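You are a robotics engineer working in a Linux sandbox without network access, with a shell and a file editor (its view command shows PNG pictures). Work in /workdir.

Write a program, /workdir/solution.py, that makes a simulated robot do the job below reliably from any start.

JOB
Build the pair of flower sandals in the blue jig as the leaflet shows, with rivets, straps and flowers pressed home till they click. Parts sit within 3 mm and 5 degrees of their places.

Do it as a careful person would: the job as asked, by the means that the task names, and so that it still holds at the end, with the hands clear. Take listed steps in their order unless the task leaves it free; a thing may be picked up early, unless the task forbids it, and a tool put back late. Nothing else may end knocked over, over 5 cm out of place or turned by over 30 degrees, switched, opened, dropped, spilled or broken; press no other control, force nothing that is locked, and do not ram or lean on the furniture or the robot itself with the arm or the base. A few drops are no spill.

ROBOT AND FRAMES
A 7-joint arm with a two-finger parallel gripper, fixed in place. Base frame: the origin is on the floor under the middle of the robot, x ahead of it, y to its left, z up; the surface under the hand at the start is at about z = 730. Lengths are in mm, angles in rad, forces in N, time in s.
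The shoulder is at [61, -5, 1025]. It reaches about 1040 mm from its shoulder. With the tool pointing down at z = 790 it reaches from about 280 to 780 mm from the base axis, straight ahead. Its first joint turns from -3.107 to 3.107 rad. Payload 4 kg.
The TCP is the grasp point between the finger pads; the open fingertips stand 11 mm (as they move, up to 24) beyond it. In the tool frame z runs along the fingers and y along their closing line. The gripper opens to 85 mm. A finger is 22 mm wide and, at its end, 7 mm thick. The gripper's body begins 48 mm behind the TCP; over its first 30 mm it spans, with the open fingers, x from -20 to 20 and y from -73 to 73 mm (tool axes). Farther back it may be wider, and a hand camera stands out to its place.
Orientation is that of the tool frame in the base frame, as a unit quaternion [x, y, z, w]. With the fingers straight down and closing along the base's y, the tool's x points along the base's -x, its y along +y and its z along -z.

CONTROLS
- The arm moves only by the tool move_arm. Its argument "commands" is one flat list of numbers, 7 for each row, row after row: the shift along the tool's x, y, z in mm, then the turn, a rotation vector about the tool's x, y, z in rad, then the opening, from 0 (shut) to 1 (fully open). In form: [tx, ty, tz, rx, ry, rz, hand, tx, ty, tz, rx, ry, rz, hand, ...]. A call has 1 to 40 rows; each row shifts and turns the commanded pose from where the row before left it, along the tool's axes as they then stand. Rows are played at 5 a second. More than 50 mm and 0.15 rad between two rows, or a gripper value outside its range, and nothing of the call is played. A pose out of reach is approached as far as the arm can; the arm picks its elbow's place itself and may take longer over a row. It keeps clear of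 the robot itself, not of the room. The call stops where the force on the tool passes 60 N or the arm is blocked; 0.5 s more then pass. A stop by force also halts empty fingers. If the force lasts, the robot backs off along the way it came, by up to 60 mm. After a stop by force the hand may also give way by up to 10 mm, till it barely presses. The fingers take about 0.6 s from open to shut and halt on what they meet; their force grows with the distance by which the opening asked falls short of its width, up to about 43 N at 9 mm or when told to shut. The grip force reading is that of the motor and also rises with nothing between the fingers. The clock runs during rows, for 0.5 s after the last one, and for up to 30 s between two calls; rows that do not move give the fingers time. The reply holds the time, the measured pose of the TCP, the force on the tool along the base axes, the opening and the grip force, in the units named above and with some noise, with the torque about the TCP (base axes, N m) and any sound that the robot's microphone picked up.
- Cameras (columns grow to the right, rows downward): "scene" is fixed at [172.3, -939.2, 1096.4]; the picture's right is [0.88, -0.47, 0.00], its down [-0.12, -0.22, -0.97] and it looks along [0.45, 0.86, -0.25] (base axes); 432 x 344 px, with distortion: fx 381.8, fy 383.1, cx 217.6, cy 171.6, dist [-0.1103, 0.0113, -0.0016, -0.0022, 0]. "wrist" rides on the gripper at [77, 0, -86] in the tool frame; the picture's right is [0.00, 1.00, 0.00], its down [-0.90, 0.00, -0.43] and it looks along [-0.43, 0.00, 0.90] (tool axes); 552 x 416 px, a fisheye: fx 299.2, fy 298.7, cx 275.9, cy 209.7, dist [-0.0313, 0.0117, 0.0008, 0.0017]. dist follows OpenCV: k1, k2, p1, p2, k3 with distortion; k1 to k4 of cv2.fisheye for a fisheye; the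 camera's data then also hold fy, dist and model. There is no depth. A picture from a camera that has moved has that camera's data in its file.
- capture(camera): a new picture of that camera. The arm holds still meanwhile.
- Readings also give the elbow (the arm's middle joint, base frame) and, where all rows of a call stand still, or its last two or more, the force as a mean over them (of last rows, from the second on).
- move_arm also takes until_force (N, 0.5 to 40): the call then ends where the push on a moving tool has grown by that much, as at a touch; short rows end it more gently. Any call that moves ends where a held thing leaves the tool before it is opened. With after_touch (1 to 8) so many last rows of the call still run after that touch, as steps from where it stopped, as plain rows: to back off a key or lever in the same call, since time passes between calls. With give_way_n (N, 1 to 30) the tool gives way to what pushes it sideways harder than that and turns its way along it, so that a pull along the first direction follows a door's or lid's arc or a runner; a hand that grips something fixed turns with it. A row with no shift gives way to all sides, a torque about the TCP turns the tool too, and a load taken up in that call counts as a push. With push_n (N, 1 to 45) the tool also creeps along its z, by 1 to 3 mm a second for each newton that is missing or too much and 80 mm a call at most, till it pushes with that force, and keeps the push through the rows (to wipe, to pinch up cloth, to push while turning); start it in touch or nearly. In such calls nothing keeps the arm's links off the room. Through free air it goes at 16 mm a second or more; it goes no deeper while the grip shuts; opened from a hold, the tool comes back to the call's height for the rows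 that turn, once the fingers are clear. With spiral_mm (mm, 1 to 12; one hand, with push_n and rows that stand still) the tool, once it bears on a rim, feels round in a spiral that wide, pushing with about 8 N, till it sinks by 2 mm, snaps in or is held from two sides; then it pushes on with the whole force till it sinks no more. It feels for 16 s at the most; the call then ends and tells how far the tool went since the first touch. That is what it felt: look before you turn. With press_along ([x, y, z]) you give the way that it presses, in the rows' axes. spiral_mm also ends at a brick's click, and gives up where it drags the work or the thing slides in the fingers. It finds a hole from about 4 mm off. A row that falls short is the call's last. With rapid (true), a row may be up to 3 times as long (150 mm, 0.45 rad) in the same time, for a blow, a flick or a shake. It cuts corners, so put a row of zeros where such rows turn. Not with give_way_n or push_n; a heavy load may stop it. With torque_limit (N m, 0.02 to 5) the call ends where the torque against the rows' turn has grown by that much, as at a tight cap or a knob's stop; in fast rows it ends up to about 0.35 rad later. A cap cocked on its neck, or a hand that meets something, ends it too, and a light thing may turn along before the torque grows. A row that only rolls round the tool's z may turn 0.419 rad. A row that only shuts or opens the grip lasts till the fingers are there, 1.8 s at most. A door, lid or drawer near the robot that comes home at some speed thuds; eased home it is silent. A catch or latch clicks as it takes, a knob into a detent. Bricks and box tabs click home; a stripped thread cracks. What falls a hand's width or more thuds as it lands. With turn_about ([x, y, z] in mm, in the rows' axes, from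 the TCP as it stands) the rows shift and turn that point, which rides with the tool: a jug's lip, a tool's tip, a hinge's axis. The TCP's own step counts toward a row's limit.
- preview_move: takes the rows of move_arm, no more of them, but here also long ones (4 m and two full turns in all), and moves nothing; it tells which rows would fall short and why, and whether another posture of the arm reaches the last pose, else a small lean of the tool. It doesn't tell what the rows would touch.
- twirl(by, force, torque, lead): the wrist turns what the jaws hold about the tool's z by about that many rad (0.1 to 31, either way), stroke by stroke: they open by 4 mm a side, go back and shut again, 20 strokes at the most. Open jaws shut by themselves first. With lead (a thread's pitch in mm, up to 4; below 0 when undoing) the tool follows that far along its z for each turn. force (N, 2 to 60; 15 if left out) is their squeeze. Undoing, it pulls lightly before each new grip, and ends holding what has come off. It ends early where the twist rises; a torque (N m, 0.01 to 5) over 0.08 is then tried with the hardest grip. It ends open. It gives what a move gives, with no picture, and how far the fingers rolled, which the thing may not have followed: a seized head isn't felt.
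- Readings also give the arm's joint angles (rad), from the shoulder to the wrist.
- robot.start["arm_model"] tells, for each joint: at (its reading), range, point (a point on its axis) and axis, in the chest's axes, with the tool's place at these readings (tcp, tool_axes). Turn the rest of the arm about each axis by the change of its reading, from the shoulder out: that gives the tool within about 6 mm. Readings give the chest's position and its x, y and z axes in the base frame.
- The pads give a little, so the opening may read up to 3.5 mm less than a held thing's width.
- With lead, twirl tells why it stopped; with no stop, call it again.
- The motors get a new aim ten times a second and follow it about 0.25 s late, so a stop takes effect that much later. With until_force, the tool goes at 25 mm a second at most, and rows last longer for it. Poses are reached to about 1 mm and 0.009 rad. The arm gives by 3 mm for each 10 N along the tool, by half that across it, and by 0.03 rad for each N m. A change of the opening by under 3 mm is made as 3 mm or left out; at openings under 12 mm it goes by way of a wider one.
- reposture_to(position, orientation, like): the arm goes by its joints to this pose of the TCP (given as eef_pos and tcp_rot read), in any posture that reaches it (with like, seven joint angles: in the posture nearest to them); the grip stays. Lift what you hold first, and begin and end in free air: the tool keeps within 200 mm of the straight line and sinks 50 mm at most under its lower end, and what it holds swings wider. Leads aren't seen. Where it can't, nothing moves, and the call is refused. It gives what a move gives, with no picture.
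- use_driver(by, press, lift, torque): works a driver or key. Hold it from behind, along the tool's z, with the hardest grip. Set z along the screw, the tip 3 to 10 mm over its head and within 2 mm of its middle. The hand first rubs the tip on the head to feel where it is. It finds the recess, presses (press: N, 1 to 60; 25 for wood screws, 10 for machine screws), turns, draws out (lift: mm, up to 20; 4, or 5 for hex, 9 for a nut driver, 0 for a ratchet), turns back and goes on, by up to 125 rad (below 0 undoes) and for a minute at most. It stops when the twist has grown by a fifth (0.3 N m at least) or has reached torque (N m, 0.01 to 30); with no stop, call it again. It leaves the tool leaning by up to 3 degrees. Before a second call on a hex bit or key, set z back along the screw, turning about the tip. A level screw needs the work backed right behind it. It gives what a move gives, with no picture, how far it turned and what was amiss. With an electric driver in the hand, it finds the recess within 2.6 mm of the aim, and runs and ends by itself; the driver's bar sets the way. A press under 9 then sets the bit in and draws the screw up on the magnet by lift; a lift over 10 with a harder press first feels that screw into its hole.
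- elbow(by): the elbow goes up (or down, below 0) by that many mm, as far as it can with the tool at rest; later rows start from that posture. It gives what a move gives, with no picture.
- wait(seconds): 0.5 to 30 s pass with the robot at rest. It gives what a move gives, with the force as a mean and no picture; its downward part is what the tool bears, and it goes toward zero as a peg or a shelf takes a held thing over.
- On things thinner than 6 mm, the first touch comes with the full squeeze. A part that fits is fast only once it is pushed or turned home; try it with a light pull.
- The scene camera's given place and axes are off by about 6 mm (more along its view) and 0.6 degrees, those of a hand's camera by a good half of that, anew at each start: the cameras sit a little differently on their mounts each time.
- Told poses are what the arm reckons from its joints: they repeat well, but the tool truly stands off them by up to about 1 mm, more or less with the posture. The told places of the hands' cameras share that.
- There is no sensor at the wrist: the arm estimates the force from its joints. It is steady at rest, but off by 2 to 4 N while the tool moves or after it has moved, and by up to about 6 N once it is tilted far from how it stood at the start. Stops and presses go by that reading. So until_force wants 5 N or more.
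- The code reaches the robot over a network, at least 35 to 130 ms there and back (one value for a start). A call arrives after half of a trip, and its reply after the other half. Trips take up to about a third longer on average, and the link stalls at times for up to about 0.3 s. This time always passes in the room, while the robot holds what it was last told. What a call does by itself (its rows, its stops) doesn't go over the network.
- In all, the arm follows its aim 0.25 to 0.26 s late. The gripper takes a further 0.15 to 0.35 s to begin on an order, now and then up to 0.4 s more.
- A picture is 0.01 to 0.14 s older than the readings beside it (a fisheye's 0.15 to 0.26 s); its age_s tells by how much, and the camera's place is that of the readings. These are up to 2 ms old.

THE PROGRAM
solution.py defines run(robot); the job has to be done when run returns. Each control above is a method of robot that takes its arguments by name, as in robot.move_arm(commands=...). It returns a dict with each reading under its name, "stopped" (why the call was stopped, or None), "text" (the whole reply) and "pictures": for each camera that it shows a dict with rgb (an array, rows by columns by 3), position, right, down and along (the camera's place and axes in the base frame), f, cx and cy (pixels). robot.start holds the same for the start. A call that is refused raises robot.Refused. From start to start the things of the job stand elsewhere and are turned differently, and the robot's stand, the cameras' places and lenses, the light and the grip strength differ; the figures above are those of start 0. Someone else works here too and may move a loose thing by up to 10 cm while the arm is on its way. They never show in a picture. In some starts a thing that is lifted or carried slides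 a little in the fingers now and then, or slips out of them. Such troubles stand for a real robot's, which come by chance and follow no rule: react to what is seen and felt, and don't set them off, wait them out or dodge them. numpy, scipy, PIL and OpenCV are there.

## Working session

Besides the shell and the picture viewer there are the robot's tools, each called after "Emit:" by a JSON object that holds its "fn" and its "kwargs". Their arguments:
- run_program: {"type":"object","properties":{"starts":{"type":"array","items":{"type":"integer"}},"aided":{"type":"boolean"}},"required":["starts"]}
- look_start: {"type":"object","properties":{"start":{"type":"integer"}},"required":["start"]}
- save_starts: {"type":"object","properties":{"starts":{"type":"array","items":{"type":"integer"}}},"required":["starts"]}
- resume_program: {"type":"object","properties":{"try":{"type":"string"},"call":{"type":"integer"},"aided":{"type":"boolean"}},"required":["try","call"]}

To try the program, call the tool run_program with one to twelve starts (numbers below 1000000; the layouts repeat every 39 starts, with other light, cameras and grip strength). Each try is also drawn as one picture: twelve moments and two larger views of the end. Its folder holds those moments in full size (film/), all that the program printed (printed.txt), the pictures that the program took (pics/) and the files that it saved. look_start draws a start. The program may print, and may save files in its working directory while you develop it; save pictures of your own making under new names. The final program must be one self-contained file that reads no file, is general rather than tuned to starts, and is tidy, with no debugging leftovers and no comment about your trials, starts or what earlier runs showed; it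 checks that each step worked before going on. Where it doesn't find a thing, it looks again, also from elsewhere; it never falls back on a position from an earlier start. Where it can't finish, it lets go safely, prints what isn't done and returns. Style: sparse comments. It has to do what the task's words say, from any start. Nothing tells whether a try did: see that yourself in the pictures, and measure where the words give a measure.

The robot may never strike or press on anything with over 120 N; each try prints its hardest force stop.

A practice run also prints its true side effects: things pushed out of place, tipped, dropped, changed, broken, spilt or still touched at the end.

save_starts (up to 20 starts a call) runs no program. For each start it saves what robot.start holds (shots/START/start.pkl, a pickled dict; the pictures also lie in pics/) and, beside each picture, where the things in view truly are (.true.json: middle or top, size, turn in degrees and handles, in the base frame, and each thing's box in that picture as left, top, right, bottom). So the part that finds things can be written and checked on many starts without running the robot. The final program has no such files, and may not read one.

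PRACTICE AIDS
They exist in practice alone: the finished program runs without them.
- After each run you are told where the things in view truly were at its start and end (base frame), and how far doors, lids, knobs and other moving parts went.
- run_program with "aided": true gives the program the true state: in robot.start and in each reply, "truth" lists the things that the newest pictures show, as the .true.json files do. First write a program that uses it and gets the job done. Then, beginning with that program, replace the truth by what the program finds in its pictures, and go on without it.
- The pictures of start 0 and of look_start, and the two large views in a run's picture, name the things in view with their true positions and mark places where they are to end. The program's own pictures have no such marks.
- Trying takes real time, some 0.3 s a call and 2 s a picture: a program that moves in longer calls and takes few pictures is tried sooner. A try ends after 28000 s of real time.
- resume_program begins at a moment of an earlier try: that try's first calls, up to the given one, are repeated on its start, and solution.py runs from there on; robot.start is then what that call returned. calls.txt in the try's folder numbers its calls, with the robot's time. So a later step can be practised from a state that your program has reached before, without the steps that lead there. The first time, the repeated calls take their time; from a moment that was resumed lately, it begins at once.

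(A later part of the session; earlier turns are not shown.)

```bash
cd /workdir && ls && wc -l src/* && cat build.py dbg.py lim.py
```

```text
build.py
cal.pkl
crops.py
data.py
dbg.py
dev.py
e1.py
ed.py
fit1.pkl
fit2.pkl
geo.py
hv.py
kin.py
lib0.py
lib1.py
lim.py
mkres.py
mos.py
o1.py
ov.py
pics
res.py
resume.py
runs
s1.py
s2.py
s3.py
s4.py
shapes.py
short.py
shots
solution.py
src
src_v1
src_v2
start0
sv.py
t1.py
t10.py
t11.py
t12.py
t13.py
t14.py
t15.py
t16.py
t2.py
t3.py
t4.py
t5.py
t6.py
t7.py
t8.py
t9.py
tab.py
v
vw.py
x0.py
x1.py
x2.py
x3.py
x4.py
x5.py
xp.py
xp1.py
   98 src/a_geom.py
  131 src/b_mesh.py
   96 src/c_view.py
  176 src/d_fit.py
  160 src/e_parts.py
  158 src/f_arm.py
  122 src/g_table.py
  155 src/h_see.py
  237 src/i_plan.py
  141 src/j_pilot.py
  427 src/k_job.py
 1901 total
import sys,glob
s=''.join(open(f).read() for f in sorted(glob.glob('/workdir/src/*.py')))
for f in sys.argv[1:]: s+='\n'+open(f).read()
open('/workdir/solution.py','w').write(s.rstrip()+'\n')
import pickle as _pk, time as _time, os as _os
np.set_printoptions(precision=1, suppress=True, linewidth=200)
_LOG = []; _T0 = _time.time(); _S = {'arm': None, 'pic': 0, 'calls': 0}
def note(*a):
    arm = _S['arm']; t = arm.reading.get('time', 0) if arm else 0
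    with open('log.txt', 'a') as f: print('%4.0f c%d' % (t, _S['calls']), *a, file=f)
def ps(T): return '%s y%.1f t%.1f' % (T[:3, 3], heading(T[:3, 0]), tilt(T))
def hs(T): return '%s yaw %.0f pitch %.0f' % (T[:3, 3], heading(T[:3, 0]), np.degrees(np.arcsin(T[2, 0])))
def ds(A, B):
    d = gap(A, B); return '%s %s' % (d[:3], np.degrees(d[3:]))
class _Robot:
    def __init__(s, r): s._r = r
    def __getattr__(s, n):
        v = getattr(s._r, n)
        if n in ('start', 'Refused') or not callable(v): return v
        def call(**k):
            out = v(**k); _S['calls'] += 1
            if 'force' in out and out['force'][2] > _S.get('most', [0, 0, 99])[2]: _S['most'] = np.array(out['force'])
            if n == 'capture': _S['truth'] = out.get('truth')
            with open('moves.txt', 'a') as f:
                if 'eef_pos' in out:
                    T = pose(out['eef_pos'], Rotation.from_quat(out['tcp_rot']).as_matrix())
                    print(_S['calls'], '%.1f' % out['time'], n, len(k.get('commands', ())) // 7, {a: b for a, b in k.items() if a != 'commands'} or '', hs(T), 'F', np.array(out['force']), 'w', out['gripper_width'], out['gripper_force'], 'q', np.array2string(np.array(out['joint angles']), precision=2), out['stopped'] or '', file=f)
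            extra = [l for l in out['text'].split('\n') if l.split(':')[0] not in ('time', 'eef_pos', 'tcp_rot', 'force', 'moment', 'gripper_width', 'gripper_force', 'joint angles', 'elbow', 'chest position', 'chest axes', 'mean force', 'taken', 'truth') and not l.startswith('joints allow') and 'as much as was asked' not in l and l.strip()]
            if extra or n not in ('move_arm', 'capture'): note('      !', n, [e[:170] for e in extra])
            return out
        return call
def _wrap(cls, name, after=None, before=None):
    f = getattr(cls, name) if cls else globals()[name]
    def g(*a, **k):
        b = before(*a, **k) if before else None
        r = f(*a, **k)
        if after: after(r, b, *a, **k)
        return r
    if cls: setattr(cls, name, g)
    else: globals()[name] = g
def _looked(v, b, arm):
    _S['pic'] += 1; v.n = _S['pic']
    cv2.imwrite('v%03d.jpg' % v.n, np.clip(v.rgb[..., ::-1], 0, 255).astype(np.uint8), [1, 96])
    _pk.dump(('truth', v.n, _S.get('truth')), open('events.pkl', 'ab'))
    _pk.dump(('view', v.n, v.tool, v.opening, v.focal, v.centre, v.dist, arm.lens.mount, arm.lens.error), open('events.pkl', 'ab'))
def _truth(key, T):
    """true minus believed, for the nearest thing of that name"""
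    name = {'rivet': 'sole rivet', 'cushion': 'heel cushion', 'flower': 'flower button'}.get(key[0]) or {1: 'left ', -1: 'right ', 0: ''}[key[1]] + key[0]
    c = apply(T, MESHES[key].centre); near = [t for t in _S.get('truth') or [] if t['name'] == name and np.linalg.norm(t['centre'] - c) < 40]
    if not near: return ''
    t = min(near, key=lambda t: np.linalg.norm(t['centre'] - c)); n = KINDS[key[0]].turns
    return 'TRUE %s yaw %.0f tilt %d/%.0f' % (t['centre'] - c, (((t['yaw'] + 90 - heading(T[:3, 0])) * n + 180) % 360 - 180) / max(n, 1), t['tilt'], tilt(T))
def ev(tag, key, T, views, score): _pk.dump(('fit', tag, key, T, [v.n for v in views], score), open('events.pkl', 'ab'))
def state(job): _pk.dump(('state', _S['calls'], job.table.origin, job.table.jig, [(p.key, p.pose) for p in job.table.loose], [(p.key, p.pose) for p in job.table.fitted], {k: job.table.fitted.index(p) for k, p in job.built.items() if p in job.table.fitted}, job.arm.lens.mount, job.arm.lens.error), open('events.pkl', 'ab'))
_wrap(Arm, 'look', _looked)
_wrap(Job, 'find_work', lambda r, b, j: note('jig', ps(j.table.jig), 'lens', j.arm.lens.error[:3, 3]))
_wrap(Job, 'feel_jig', lambda r, b, j: note('felt', r))
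_wrap(Job, 'refind_jig', lambda r, b, j: note('REFIND jig', ps(j.table.jig)))
def _stock(r, b, table, views, low, high, wanted=None):
    note('stock v%d' % views[0].n, wanted, 'gone', [(p.key, p.centre.round()) for p in b if p not in table.loose], 'new', ['%s %s t%.0f %.2f' % (p.key, p.centre.round(), tilt(p.pose), p.score) for p in table.loose if p not in b], 'missing', [k for k in MESHES if table.missing(k)])
    for p in table.loose:
        if p not in b: ev('stock', p.key, p.pose, best_views(views, p.centre), p.score)
_wrap(None, 'take_stock', _stock, lambda table, *a, **k: list(table.loose))
def _refit(r, b, table, part, views):
    note('  refit v%d' % views[-1].n, part.key, ('%.2f %s moved %s' % (r.score, ps(r.pose), ds(part.pose, r.pose))) if r else 'NOT SEEN', _truth(part.key, (r or part).pose)); ev('refit', part.key, (r or part).pose, views, r.score if r else 0)
_wrap(None, 'refit', _refit)
_wrap(Job, 'do', None, lambda j, s: (note('== STEP', s, 'q', j.arm.joints, 'wall %.0f' % (_time.time() - _T0)), state(j)))
_wrap(Job, 'pick', lambda r, b, *a: r or note('  REPLAN'), lambda j, p, m, pl: note(' pick', p.key, 'final' if m.final else 'rough' if m.rough else 'stage', hs(p.pose @ m.grasp), 'w%.0f g%.0f' % (m.width, m.gap), '->', hs(m.target @ m.grasp)))
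_wrap(Job, 'drag', None, lambda j, p, t, w: note(' DRAG', p.key, hs(t), w))
_wrap(Job, 'put_back', None, lambda j: note(' PUT BACK'))
_wrap(Pilot, 'take', lambda r, b, a, p, m: note('  grip %.1f of %.1f f%.0f' % (a.opening, m.width, a.reading['gripper_force']), 'off', ds(inv(m.grasp), a.held.pose)))
_wrap(Pilot, 'lower', lambda r, b, a, T, step=5, force=6: note('  lower f%d left %.1f %s F%s xy%s w%.1f' % (force, r, 'STOP' if a.reading['stopped'] else '', a.force, (a.tool - T)[:2, 3], a.opening)))
_wrap(Arm, 'settle', lambda r, b, a, T, *k: note('  settle', ds(T, a.tool)))
_wrap(None, 'likeliest', lambda r, b, stops, sunk: stops and note('  PECK', np.array(stops[-1]), 'sunk %.1f' % sunk, '->', r))
_Fit = Fit; _FITS = []
class Fit(_Fit):
    def __init__(s, mesh, T, views, *a, **k):
        super().__init__(mesh, T, views, *a, **k); s.mesh, s.start = mesh, T; _FITS.append(s); del _FITS[:-12]
def _held(r, b, j, v):
    p = j.arm.held; note('  held v%d' % v.n, r, ' '.join('%.2f' % f.score for f in _FITS), ds(b, p.pose), _truth(p.key, v.tool @ p.pose)); ev('held', p.key, v.tool @ p.pose, [v], max(f.score for f in _FITS)); ev('prior', p.key, b, [], v.n)
_wrap(Job, 'measure_held', _held, lambda j, v: (_FITS.clear(), j.arm.held.pose)[1])
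def _work(r, b, j, v, s):
    note('  work v%d' % v.n, *['%.2f/%.2f %s' % (f.score, f.share, ds(f.start, f.pose)) for f in _FITS]); ev('jig', None, _FITS[0].pose, [v], _FITS[0].score)
    if len(_FITS) > 1: ev('below', j.built[s.below, s.side].key, _FITS[1].pose, [v], _FITS[1].score)
    _S['v'] = v
_wrap(Job, 'measure_work', _work, lambda *a: _FITS.clear())
def _insp(r, b, j, s, p):
    f = max(_FITS[-2:] if p.key[1] else _FITS[-1:], key=lambda f: f.score)
    note('  seated', r, '%.2f/%.2f' % (f.score, f.share), np.array(p.misfit(j.seat(s))), _truth(p.key, p.pose)); ev('seated', p.key, f.pose, [_S['v']], f.score)
_wrap(Job, 'inspect', _insp)
_wrap(Job, 'press', lambda r, b, j, p, seat, f: note('  press', f, 'met', r, 'snaps', j.arm.snaps))
_wrap(Pilot, 'push', lambda r, b, a, f, idle, floor: note('  pushed', _S['most'], 'height %.1f' % (a.tool[2, 3] - floor - 7), 'then', a.force - idle, 'snaps', a.snaps, 'w', a.opening, a.squeeze), lambda *a: _S.update(most=np.zeros(3)))
_N = {'trouble': []}
def _tr(s, what, place, part=None): note(' TROUBLE', what, np.array(place).round()); _N['trouble'].append(what.replace('the ', ''))
_wrap(Trouble, '__init__', None, _tr)
_run = run
def run(robot):
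    r = _Robot(robot); init = Job.__init__
    def mine(j, robot): init(j, robot); _S['arm'] = j.arm; _S['job'] = j
    Job.__init__ = mine
    try: (globals().get('custom') or _run)(r)
    except Exception:
        import traceback; note(traceback.format_exc()); print(traceback.format_exc()[-400:])
    j = _S['job']
    try: state(j); j.arm.asked = 85; j.arm.view(j.table.jig[:3, 3] + (0, 0, 20), 200, 0, 25)
    except Exception: pass
    print('fitted', len(j.table.fitted), 't %.0f wall %.0f' % (j.arm.reading['time'], _time.time() - _T0), _N['trouble'])
_li = Lens.__init__
def _lens(s, start):
    if 'wrist' in (start.get('pictures') or {}): return _li(s, start)
    s.mount, s.error = np.eye(4), np.eye(4)
Lens.__init__ = _lens
_tries = [0]
def _limit(j, step, shunned):
    _tries[0] += 1
    if _tries[0] > _N.get('most', 99) + 1.5 * len(j.table.fitted) or len(shunned) > _N.get('each', 99): raise GiveUp('dev limit')
_wrap(Job, 'try_step', None, _limit)
_N.update(most=10, each=4)
```

```bash
cd /workdir && cat src/j_pilot.py src/k_job.py
```

```text
# ---------------------------------------------------------------- moving over the bench

class Trouble(Exception):
    """A try went amiss; the part is to be looked for around the place, first of all where it was last known."""

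    def __init__(self, what, place, part=None):
        super().__init__(what)
        self.place, self.part = np.array(place), part


class Pilot(Arm):
    """The arm among the things on the table. The pose of a held part is in the tool's frame."""

    def __init__(self, robot):
        super().__init__(robot)
        self.table = None
        self.held, self.held_width, self.free_width = None, 0.0, 0.0

    @property
    def tip(self):
        return apply(self.tool, (0, 0, fingertip(self.opening)))

    def clearance(self, room, poses):
        clear = np.minimum(*(room.hand(poses, width, 0, roomy=True) for width in (self.opening, self.asked)))
        return np.minimum(clear, room.part(self.held.mesh, poses @ self.held.pose)) if self.held else clear

    def raised(self, poses, margin):
        poses = np.array(poses)
        poses[:, 2, 3] += np.maximum(0, margin - self.clearance(Room(self.table), poses))
        return poses

    def check_hold(self):
        if self.held and (self.slipped or self.squeeze < 4 or self.opening < self.held_width - 2.5):
            self.grip(max(min(self.asked, self.opening) - 3.2, 0))
            self.held_width, self.slipped = self.opening, False
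            if self.squeeze < 6 or self.opening < 1.5:
                part, self.held = Part(self.held.key, self.tool @ self.held.pose), None
                raise Trouble('the part left the fingers', part.centre)

    def _way(self, T, q):
        """Poses that lead to T, turning as the joints do on their way to q, and lifted over what lies between."""
        share = np.linspace(0, 1, int(np.abs(q - self.joints).max() / 0.015) + 4)
        poses = [self.kin.forward(self.joints + (q - self.joints) * s)[0] for s in share]
        first, last = gap(poses[0], self.aim), gap(poses[-1], T)
        poses = np.array([nudge(P, first + (last - first) * s) for P, s in zip(poses, share)])
        poses[:, 2, 3] = self.aim[2, 3] + (T[2, 3] - self.aim[2, 3]) * share
        margin = 14 if self.held or apart(self.aim, T)[0] < 100 else 35
        least = poses[:, 2, 3] + margin - self.clearance(Room(self.table), poses)
        z = np.maximum(poses[:, 2, 3], ndimage.maximum_filter1d(least, 9))
        poses[:, 2, 3] = np.minimum(np.maximum.accumulate(z), np.maximum.accumulate(z[::-1])[::-1])
        way = [poses[0]] * (2 if poses[0, 2, 3] > self.aim[2, 3] + 3 else 0) or [self.aim]
        for P, after in zip(poses[1:], poses[2:]):
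            mm, degrees = apart(way[-1], after)
            if mm > 46 or degrees > 8:
                way.append(P)
        return way + [poses[-1]] * (2 if poses[-1, 2, 3] > T[2, 3] + 3 else 0) + [T]

    def travel(self, T, toward=None):
        """Goes to T in a posture from which the pose toward is reached too."""
        toward = T if toward is None else toward
        easy = self.kin.postures(toward[None])[0][0]
        easy = first_of(self.kin.follow(T, easy), easy)
        for attempt in range(4):
            mm, degrees = apart(self.aim, T)
            if attempt < 2:
                near = self.kin.follow(T, self.joints) if mm < 120 and degrees < 30 else None
                self.run(self._way(T, first_of(near, easy)))
            else:
                high = shift(z=110) @ T
                self.rise(max(0, high[2, 3] - self.aim[2, 3]))
                self.check_hold()
                self.reposture(high if attempt == 2 else shift(z=60) @ T, easy)
                self.run(self._way(T, first_of(self.kin.follow(T, self.joints), easy)))
            self.check_hold()
            mm, degrees = apart(self.tool, T)
            if mm < 3 and degrees < 2:
                if attempt > 1 or (self.kin.follow(toward, self.joints) is not None and abs(self.joints[2]) < 1.2):
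                    return
            else:
                self.aim = self.tool
        raise Trouble('the arm did not get there', apply(T, (0, 0, 24)))

    def aimed(self, target, distance, yaw, pitch):
        """The tool's pose from which the camera sees the target from that far."""
        R = hand_pose((0, 0, 0), yaw, pitch)[:3, :3]
        return pose(target - R @ (distance * unit((-0.21, 0, 1)) + self.lens.mount[:3, 3]), R)

    def view(self, target, distance, yaw=0, pitch=12):
        """A look at the target; yaw counts from the side that is away from the robot."""
        yaw += heading(np.asarray(target) - self.kin.shoulder)
        changes = np.array(list(itertools.product((0, 25, -25, 50, -50), range(-32, 49, 8))))
        poses = np.array([self.aimed(target, distance, yaw + a, pitch + b) for a, b in changes])
        lifted = self.raised(poses, 30)
        cost = self.kin.postures(lifted)[1] + np.abs(changes) @ (1 / 40, 1 / 12) + (lifted - poses)[:, 2, 3] / 20
        self.travel(lifted[cost.argmin()])
        return self.look()

    def lower(self, T, step=5.0, force=6):
        """Moves to T or to a touch; returns how far above T it ended."""
        self.run([T], step, until_force=force)
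        self.check_hold()
        return self.tool[2, 3] - T[2, 3]

    def push(self, limit, idle, floor):
        """Pushes down from a touch, undoing the arm's sideways drift, till a snap is heard, the force is at the limit
        or the TCP is at the floor; then eases off."""
        inward, snaps = unit((self.kin.shoulder - self.tip)[:2]), self.snaps
        for _ in range(14):
            force = self.force - idle
            if force[2] > limit - 2.5 or self.snaps > snaps or self.tool[2, 3] < floor:
                break
            depth = min(0.7 * (limit - force[2]), 5.5)
            if not self._play([shift(*0.3 * force[:2] + 0.18 * depth * inward, -depth) @ self.aim] * 2):
                break
        self.run([pose(self.tool[:3, 3], self.aim[:3, :3])], 15)

    def take(self, part, move):
        """Closes the fingers on the part, which is no longer loose from then on."""
        squash = part.kind.squash
        self.grip(max(move.width - squash - (3.5 if squash else 4.7), 0))
        least = 0 if move.rough else move.width - 2 * squash - 6
        while self.squeeze < 12 and self.opening > least and self.asked > 0:
            self.grip(max(self.asked - 3.2, 0))
        if self.squeeze < 5 or not (move.rough or least < self.opening < move.width + 4.5):
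            raise Trouble('the fingers did not close on the part', part.centre)
        self.table.loose.remove(part)
        self.held, self.held_width, self.slipped = Part(part.key, inv(self.tool) @ part.pose), self.opening, False
        self.free_width = move.width if squash else self.opening

    def release(self, gap=TIGHT_GAP + 1):
        """Lets go and lifts the fingers clear; returns the part where it was."""
        part, self.held = Part(self.held.key, self.tool @ self.held.pose), None
        self.grip(min(self.free_width + 2 * gap, self.OPEN))
        self.rise(max(apply(part.pose, part.mesh.V)[:, 2].max() + 16 - self.tip[2], 25), 15)
        return part


def first_of(value, otherwise):
    return otherwise if value is None else value


# ---------------------------------------------------------------- the job

class GiveUp(Exception):
    pass


@dataclasses.dataclass
class Step:
    """One part to fit: its seat is given from the part below it, or from the jig if there is none."""
    name: str
    side: int
    below: str
    seat: tuple

    @property
    def key(self):
        return (self.name, self.side if (self.name, self.side) in MESHES else 0)

    def __str__(self):
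        return f"{'left' if self.side > 0 else 'right'} {self.name}"


def leaflet():
    """The steps in their order."""
    seats = [('outsole', None, (*POCKET, 0)), ('midsole', 'outsole', (0, 0, LAYER)), ('footbed', 'midsole', (0, 0, LAYER)),
             ('cushion', 'footbed', (-POST, 0, LAYER)), ('rivet', 'footbed', (-POST, 0, LAYER + 4)),
             ('rivet', 'footbed', (POST, 0, LAYER)), *((name, 'footbed', (*slot[:2], 0)) for name, slot in SLOTS.items()),
             ('flower', 'toe strap', (0, 0, 33.4))]
    return [Step(name, side, below, (x, side * y, z)) for name, below, (x, y, z) in seats for side in (1, -1)]


def levelled(T, z):
    return shift(T[0, 3], T[1, 3], z) @ turn(EZ, heading(T[:3, 0]))


def likeliest(stops, sunk):
    """How far aside a hole most likely is, from the offsets and heights at which a part stopped over it."""
    xy = np.array(list(itertools.product(np.linspace(-2.6, 2.6, 27), repeat=2)))
    belief = np.exp(-0.5 * np.sum((xy / (1.0, 0.8)) ** 2, 1))
    for *offset, height in stops:
        near = np.exp(-0.5 * np.sum((xy - offset) ** 2, 1) / 0.5 ** 2)
        belief *= near if height < sunk else 1 - 0.85 * near
    return xy[belief.argmax()]


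class Job:
    def __init__(self, robot):
        self.arm = Pilot(robot)
        self.table = None
        self.built = {}

    # ---- looking

    def set_table(self, jig):
        self.table = self.arm.table = Table(jig)

    def find_work(self):
        """Finds the jig, feels its height and calibrates the camera on it."""
        arm = self.arm
        for x, y in ((640, 100), (580, -100), (580, 300), (700, 50), (520, 100)):
            self.set_table(shift(x - 70, y, JIG_TOP))
            arm.asked = arm.OPEN
            seen = find_jig(arm.view((x, y, JIG_TOP - 8), 380), (x - 260, y - 400), (x + 280, y + 400), 3, (0, -6, 6))
            if seen:
                self.set_table(levelled(seen.pose, JIG_TOP))
                place = self.table.origin
                views = [arm.view(place, *way) for way in ((230, 85, 5), (170, 0, -4), (230, -85, 5), (230, 0, 40), (270, 0, 12))]
                top = self.feel_jig()
                jig = None if top is None else calibrate(arm.lens, views, levelled(seen.pose, top))
                if jig is not None:
                    return self.set_table(jig)
        raise GiveUp('the jig was not found')

    def feel_jig(self):
        arm = self.arm
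        for x, side in ((-20, 1), (-20, -1), (20, 1)):
            p = apply(self.table.jig, (x, side * POCKET[1], 0))
            T = hand_pose(p + fingertip(0) * EZ, heading(p - arm.kin.shoulder))
            arm.asked = 0
            arm.travel(shift(z=22) @ T)
            touched = arm.lower(shift(z=-12) @ T, 2) > 2.5
            top = arm.tip[2]
            arm.rise(40)
            if touched and abs(top - p[2]) < 4 + 4 * (x > 0):
                return top
        return None

    def survey(self, wanted=None, distance=290, pitch=12):
        arm, origin = self.arm, self.table.origin
        arm.asked = arm.OPEN
        views = [arm.view(origin + (x, y, -8), distance, 0, pitch) for x, y in (
            (20, 130), (20, 390), (-170, 390), (-170, 130), (-170, -130), (-170, -390), (20, -390), (20, -130))]
        take_stock(self.table, views, origin[:2] - 999, origin[:2] + 999, wanted)

    def search(self, place, wanted, distance=250, radius=130, likely=None):
        """Takes stock around the place; the likely part is tried first."""
        arm, table = self.arm, self.table
        arm.asked = arm.OPEN
        place = np.r_[place[:2], table.board + 8]
        side = cross(EZ, unit(place - arm.kin.shoulder)) * radius * 0.4
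        views = [arm.view(place + offset, distance, 0, pitch) for offset, pitch in ((side, 5), (0, 32), (-side, 5))]
        seen = refit(table, likely, views) if likely else None
        if seen and seen.score > 0.6:
            table.loose.insert(0, seen)
        take_stock(table, views, place[:2] - radius, place[:2] + radius, wanted)
        return views

    def renew(self, part, views):
        """Brings the part's pose up to date from close views."""
        seen = refit(self.table, part, views)
        if seen is None:
            self.table.loose.remove(part)
            self.table.mistakes.append(part)
            raise Trouble('the part is not where it was', part.centre)
        part.pose = seen.pose

    def measure_held(self, view):
        """Brings the held part's pose up to date. Soles swivel in the grip, and anything may slide; False if unclear."""
        part = self.arm.held
        if part.kind.squash:
            part.close_up = CLOSE_UPS[part.key].narrowed(min((view.opening + 0.8) / self.arm.free_width, 1))
        P = apply(part.pose, part.mesh.surface)
        pinched = P[np.argsort(np.maximum(np.abs(P[:, 0]) - 11, P[:, 2] - fingertip(view.opening)))[:200]].mean(0)
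        lever = np.eye(6)
        lever[:3, 3:] = np.cross(part.pose[:3, 3] - pinched, np.eye(3))

        def best_fit(starts, spread, sigmas):
            return max((Fit(part.close_up, nudge(part.pose, lever @ (x, 0, z, 0, ry, rz)), [view], lever * np.square(spread) @ lever.T,
                            sigmas, riding=True) for x, z, ry, rz in starts), key=lambda fit: fit.score)

        fine, coarse = (3, 2, 1.5, 1.2, 1, 1), (6, 4, 3, 2, 1.5, 1.2, 1, 1)
        if part.key[1]:
            fit = best_fit(itertools.product([0], [0], (0, -0.06), (-0.04, 0.04)), [2, 0.7, 0.1, 0.02, 0.08, 0.07], coarse)
        else:
            fit = best_fit([(0, 0, 0, 0)], [0.4, 0.6, 0.25, 0.015, 0.015, 0.04], fine)
        if part.mesh.radius > 20 and fit.score < 0.72:
            slides = [(0, 0, 0, 0), (0, 4, 0, 0), (0, -4, 0, 0), (5, 0, 0, 0), (-5, 0, 0, 0), (0, 0, 0.2, 0), (0, 0, -0.2, 0)]
            slid = best_fit(slides, [4, 1, 4, 0.03, 0.2, 0.06], coarse)
            fit = slid if slid.score > fit.score + 0.09 else fit
        if fit.score > 0.4:
            part.pose = fit.pose
        return fit.score > 0.45 or not part.key[1]

    def measure_work(self, view, step):
        """Brings the jig and the part below the step's seat up to date."""
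        arm, table = self.arm, self.table
        held = [(arm.held.mesh, view.tool @ arm.held.pose)] if arm.held else []
        fit = Fit(JIG, table.jig, [view], [2, 2, 0.6, 0.004, 0.004, 0.02], (5, 3, 2, 1.5, 1.2, 1), screens=held + table.screens(table.jig[:3, 3]))
        if fit.score < 0.4:
            return False
        table.move_jig(levelled(fit.pose, (fit.pose[2, 3] + table.origin[2]) / 2))
        below = self.built.get((step.below, step.side))
        if below:
            fit = Fit(below.close_up, below.pose, [view], [0.5, 0.5, 0.3, 0.003, 0.003, 0.008], (2, 1.5, 1.2, 1),
                      screens=held + table.screens(below.centre, below))
            if fit.score > 0.45 and fit.share > 0.3:
                below.pose = levelled(fit.pose, below.pose[2, 3])
        return True

    def refind_jig(self):
        jig = self.table.jig
        for yaw in (0, 60, -60):
            view = self.arm.view(jig[:3, 3], 300, yaw, 0)
            seen = find_jig(view, jig[:2, 3] - 230, jig[:2, 3] + 230, 3, heading(jig[:3, 0]) + np.arange(-30, 31, 5))
            if seen:
                return self.table.move_jig(levelled(seen.pose, self.table.origin[2]))

    def seat(self, step):
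        below = self.built.get((step.below, step.side))
        return (below.pose if below else self.table.jig) @ shift(*step.seat)

    # ---- handling

    def pick(self, part, move, planner):
        """Looks from two sides and takes the part. False if the grasp has to be planned anew."""
        arm = self.arm
        arm.asked = min(move.width + 2 * move.gap + 6 * move.rough, arm.OPEN)
        tool = part.pose @ move.grasp
        above = arm.raised([shift(z=30) @ tool], 14)[0]
        aside = arm.raised([above @ shift(x, y) for x, y in ((-55, 0), (-25, 45), (-25, -45), (15, 50), (15, -50), (0, 0))], 16)
        cost = arm.kin.postures(aside)[1] + 0.3 * np.arange(len(aside)) + (aside[:, 2, 3] - above[2, 3]) / 15
        views = []
        for T in (aside[cost.argmin()], above):
            arm.travel(T, tool)
            views.append(arm.look())
        self.renew(part, views)
        planned, tool = tool, part.pose @ move.grasp
        clear = planner.room.hand(tool[None], move.width, move.gap)[0]
        if clear < -1.2 or apart(planned, tool)[1] > 8 or arm.kin.follow(tool, arm.joints, 0.05) is None:
            return False
        arm.run([shift(z=above[2, 3] - planned[2, 3]) @ tool])
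        height = arm.lower(tool, force=6 if tool[2, 2] < -0.9 else 8)
        if height > 3:
            raise Trouble('the fingers met something', part.centre)
        if arm.reading['stopped']:
            arm.rise(0.6)
        arm.take(part, move)
        arm.rise(14, 7)
        arm.check_hold()
        return True

    def put_aside(self, move):
        """Sets the held part down on the board."""
        arm = self.arm
        tool = move.target @ inv(arm.held.pose)
        arm.travel(shift(z=14) @ tool, tool)
        if not move.rough and self.measure_held(arm.look()):
            better = move.target @ inv(arm.held.pose)
            if Room(self.table).hand(better[None], arm.opening, TIGHT_GAP)[0] > -3 and arm.kin.follow(better, arm.joints) is not None:
                tool = better
                arm.run([shift(z=10) @ tool])
        arm.lower(shift(z=-8) @ tool, 3, 6 if tool[2, 2] < -0.9 else 8)
        part = arm.release(move.gap + 1)
        part.pose = part.turned(part.to_rest())
        part.pose = shift(*part.centre[:2], self.table.board) @ grounded(part.mesh, part.pose)
        self.table.loose.insert(0, part)

    def put_back(self):
        """Sets the held part down, as it can't be fitted in this hold."""
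        arm = self.arm
        planner = Planner(arm.kin, self.table, Part(arm.held.key, arm.tool @ arm.held.pose))
        move = planner.set_aside([(0, inv(arm.held.pose), arm.opening)])
        if move is None:
            raise GiveUp('there is no room to set a part down')
        self.put_aside(move)

    def insert(self, step, move):
        """Brings the held part onto its seat, feeling for the hole from try to try; tells whether it went in."""
        arm, part = self.arm, self.arm.held
        kind, spin = part.kind, inv(self.seat(step)) @ move.target
        spin[:3, 3] = 0
        halfway, stops = (kind.entry + kind.short) / 2, []
        sunk = halfway - 0.25
        for _ in range(14 if part.mesh.radius < 20 else 6):
            tool = self.seat(step) @ spin @ inv(part.pose)
            arm.travel(shift(z=kind.entry + 8) @ tool, tool)
            view = arm.look()
            if not self.measure_held(view):
                return False
            if not self.measure_work(view, step):
                self.refind_jig()
                continue
            tool = self.seat(step) @ spin @ inv(part.pose)
            if (Room(self.table).hand((shift(z=kind.short) @ tool)[None], arm.free_width, TIGHT_GAP)[0] < -1.2
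                    or arm.kin.follow(tool, arm.joints, 0.05) is None):
                return False
            arm.settle(shift(*likeliest(stops, sunk), kind.entry + 2.5) @ tool)
            end = -4 if kind.clicks else kind.short - 0.5
            height = arm.lower(shift(z=end - kind.entry - 2.5) @ arm.aim, 2) + end
            if kind.short + 2 < height < 0.7 * kind.entry:
                height = arm.lower(shift(z=-4 - height) @ arm.aim, 2, 11) - 4
            if height < sunk:
                return True
            stops.append((*(arm.tool - tool)[:2, 3], height))
            sunk = max(sunk, min(height - 1.2, halfway + 0.3))
            arm.rise(8)
        return False

    def inspect(self, step, part):
        """Looks at the part over its seat and notes its pose. False if it isn't made out."""
        view = self.arm.look()
        self.measure_work(view, step)
        screens = self.table.screens(part.centre, part)
        fit = max((Fit(part.close_up, shift(z=z) @ part.pose, [view], [2, 2, 1.5, 0.04, 0.04, 0.04], (4, 3, 2, 1.5, 1.2, 1), screens=screens)
                   for z in ((-2, 3) if part.key[1] else (0,))), key=lambda fit: fit.score)
        if fit.score > 0.5:
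            part.pose = fit.pose
        return fit.score > 0.5

    def press(self, part, seat, force):
        """Presses the part down; False if the fingers didn't meet it."""
        arm, kind = self.arm, part.kind
        level, opening = kind.press
        high = max(part.misfit(seat)[1], 0)
        hover = high + (24 if kind.clasped else 6)
        ways = np.array(list(itertools.product(range(0, 360, 180 if kind.clasped else 30), (0, 5, -5, 10, -10, 16, -16))))
        tools = np.array([seat @ hand_pose(level * EZ, *way) @ shift(z=-fingertip(opening)) for way in ways])
        cost = (arm.kin.postures(shift(z=-25) @ tools)[1] + arm.kin.postures(shift(z=hover + 12) @ tools)[1] + np.abs(ways[:, 1]) / 4
                + (1 - tools[:, :3, 0] @ arm.tool[:3, 0]) * 2 + 99 * (Room(self.table, part).hand(tools, opening, 0) < 1.5))
        tool = tools[cost.argmin()]
        arm.grip(opening)
        arm.travel(shift(z=hover + 3) @ tool, tool)
        arm.settle(shift(z=hover) @ tool, 0.6, 2)
        idle = arm.force
        if kind.clasped:
            met = arm.lower(shift(z=high - hover) @ arm.aim) < 2 and abs(arm.grip(0) - kind.width) < 3
        else:
            met = -2.5 < arm.lower(shift(z=-7 - hover) @ arm.aim, 2.5) - 7 < high + 3.5
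        if met:
            arm.push(force, idle, tool[2, 3] - 7)
        if kind.clasped:
            arm.grip(opening)
        arm.run([shift(z=hover + 19) @ tool], 15)
        return met

    def press_home(self, step, part):
        """Checks the part that was let go over its seat, and presses it home as needed."""
        arm, clicks = self.arm, part.kind.clicks
        self.table.fitted.append(part)
        home, met = False, True
        for force in (47, 52, 54, None) if clicks else (12, 18, 24, 24, None):
            seen = self.inspect(step, part)
            seat = self.seat(step)
            if not (part.is_over(seat) if seen else clicks and met):
                break
            _, high, tilted, _ = part.misfit(seat)
            down = high < 1.6 and tilted < 3.5
            home = arm.snaps > 0 or (down and not force) if clicks else down
            if force and not home:
                met = self.press(part, seat, force)
                home = clicks and met and arm.snaps > 0
            if home:
                break
            arm.grip(50)
        if not home:
            self.table.fitted.remove(part)
            raise Trouble('the part did not go home', part.centre, part)
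        part.pose = levelled(part.pose, seat[2, 3]) if part.key[1] else seat
        self.built[step.name, step.side] = part

    def drag(self, part, tool, way):
        arm = self.arm
        arm.asked = 0
        arm.travel(shift(z=18) @ tool, tool)
        if arm.lower(shift(z=-7) @ tool, 2.5, 7) > 1.5:
            arm.run([shift(*way) @ arm.aim], 8, push_n=10, press_along=(-arm.aim[2, :3]).tolist())
        arm.rise(35)
        self.table.loose.remove(part)
        self.search(part.centre + 0.8 * way, part.key)

    def try_step(self, step, shunned):
        """One try at a step, or one move toward it. True once the part is fitted."""
        arm, table = self.arm, self.table
        for distance, pitch in ((290, 12), (240, 25), (340, 0)):
            if not any(p.key == step.key for p in table.loose):
                self.survey(step.key, distance, pitch)
        parts = [p for p in table.loose if p.key == step.key]
        if not parts:
            raise GiveUp(f'no {step.name} was found')
        for part in parts:
            planner = Planner(arm.kin, table, part, shunned)
            move = planner.plan(self.seat(step))
            if move:
                break
        else:
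            part = parts[0]
            if not part.inspected:
                part.inspected = True
                views = self.search(part.centre, step.key, 200, 90)
                if part in table.loose:
                    self.renew(part, views)
                return False
            planner = Planner(arm.kin, table, part, shunned)
            move = planner.set_aside(planner.holds())
            pull = planner.drag() if apply(part.pose, part.mesh.V)[:, 2].min() < table.board + 6 else None
            if pull and (move is None or (bool(part.key[1]) + len(shunned)) % 2):
                self.drag(part, *pull)
                return False
            if move is None:
                raise GiveUp(f'the {step.name} is out of reach')
        shunned.append(move.grasp)
        if not self.pick(part, move, planner):
            return False
        if not move.final:
            self.put_aside(move)
            shunned.pop()
            return False
        arm.snaps = 0
        if not self.insert(step, move):
            self.put_back()
            return False
        self.press_home(step, arm.release())
        return True

    def recover(self, step, trouble):
        """Finds the part again. True if it turns out to be fitted."""
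        arm, table = self.arm, self.table
        if arm.held:
            self.put_back()
            return False
        arm.grip(min(arm.opening + 8, arm.OPEN))
        arm.rise(40)
        self.search(trouble.place, step.key, likely=trouble.part)
        for part in table.loose:
            if part.key == step.key and part.is_over(self.seat(step)) and not (trouble.part and trouble.part.inspected):
                part.inspected = True
                table.loose.remove(part)
                self.press_home(step, part)
                return True
        return False

    def do(self, step):
        seat = self.seat(step)[:3, 3]
        self.table.loose.sort(key=lambda p: np.linalg.norm(p.centre - seat))
        shunned, trouble = [], None
        for _ in range(24):
            try:
                if trouble and self.recover(step, trouble):
                    return
                trouble = None
                if self.try_step(step, shunned):
                    return
            except Trouble as new:
                trouble = new
        raise GiveUp(f'the {step} could not be fitted')

    def stand_clear(self):
        arm = self.arm
        if arm.held:
            arm.run([shift(z=self.table.bench - arm.tip[2]) @ arm.aim], 5, until_force=6)
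            arm.release()
        arm.rise(60)
        with contextlib.suppress(Trouble):
            arm.travel(hand_pose(self.table.origin + (-140, 0, 190), 0))


def run(robot):
    job, steps = Job(robot), leaflet()
    try:
        job.find_work()
        job.survey()
        while steps:
            job.do(steps[0])
            steps.pop(0)
    except (GiveUp, Trouble) as why:
        print(f"Stopped: {why}. Not done: {', '.join(map(str, steps))}.")
    job.stand_clear()
```

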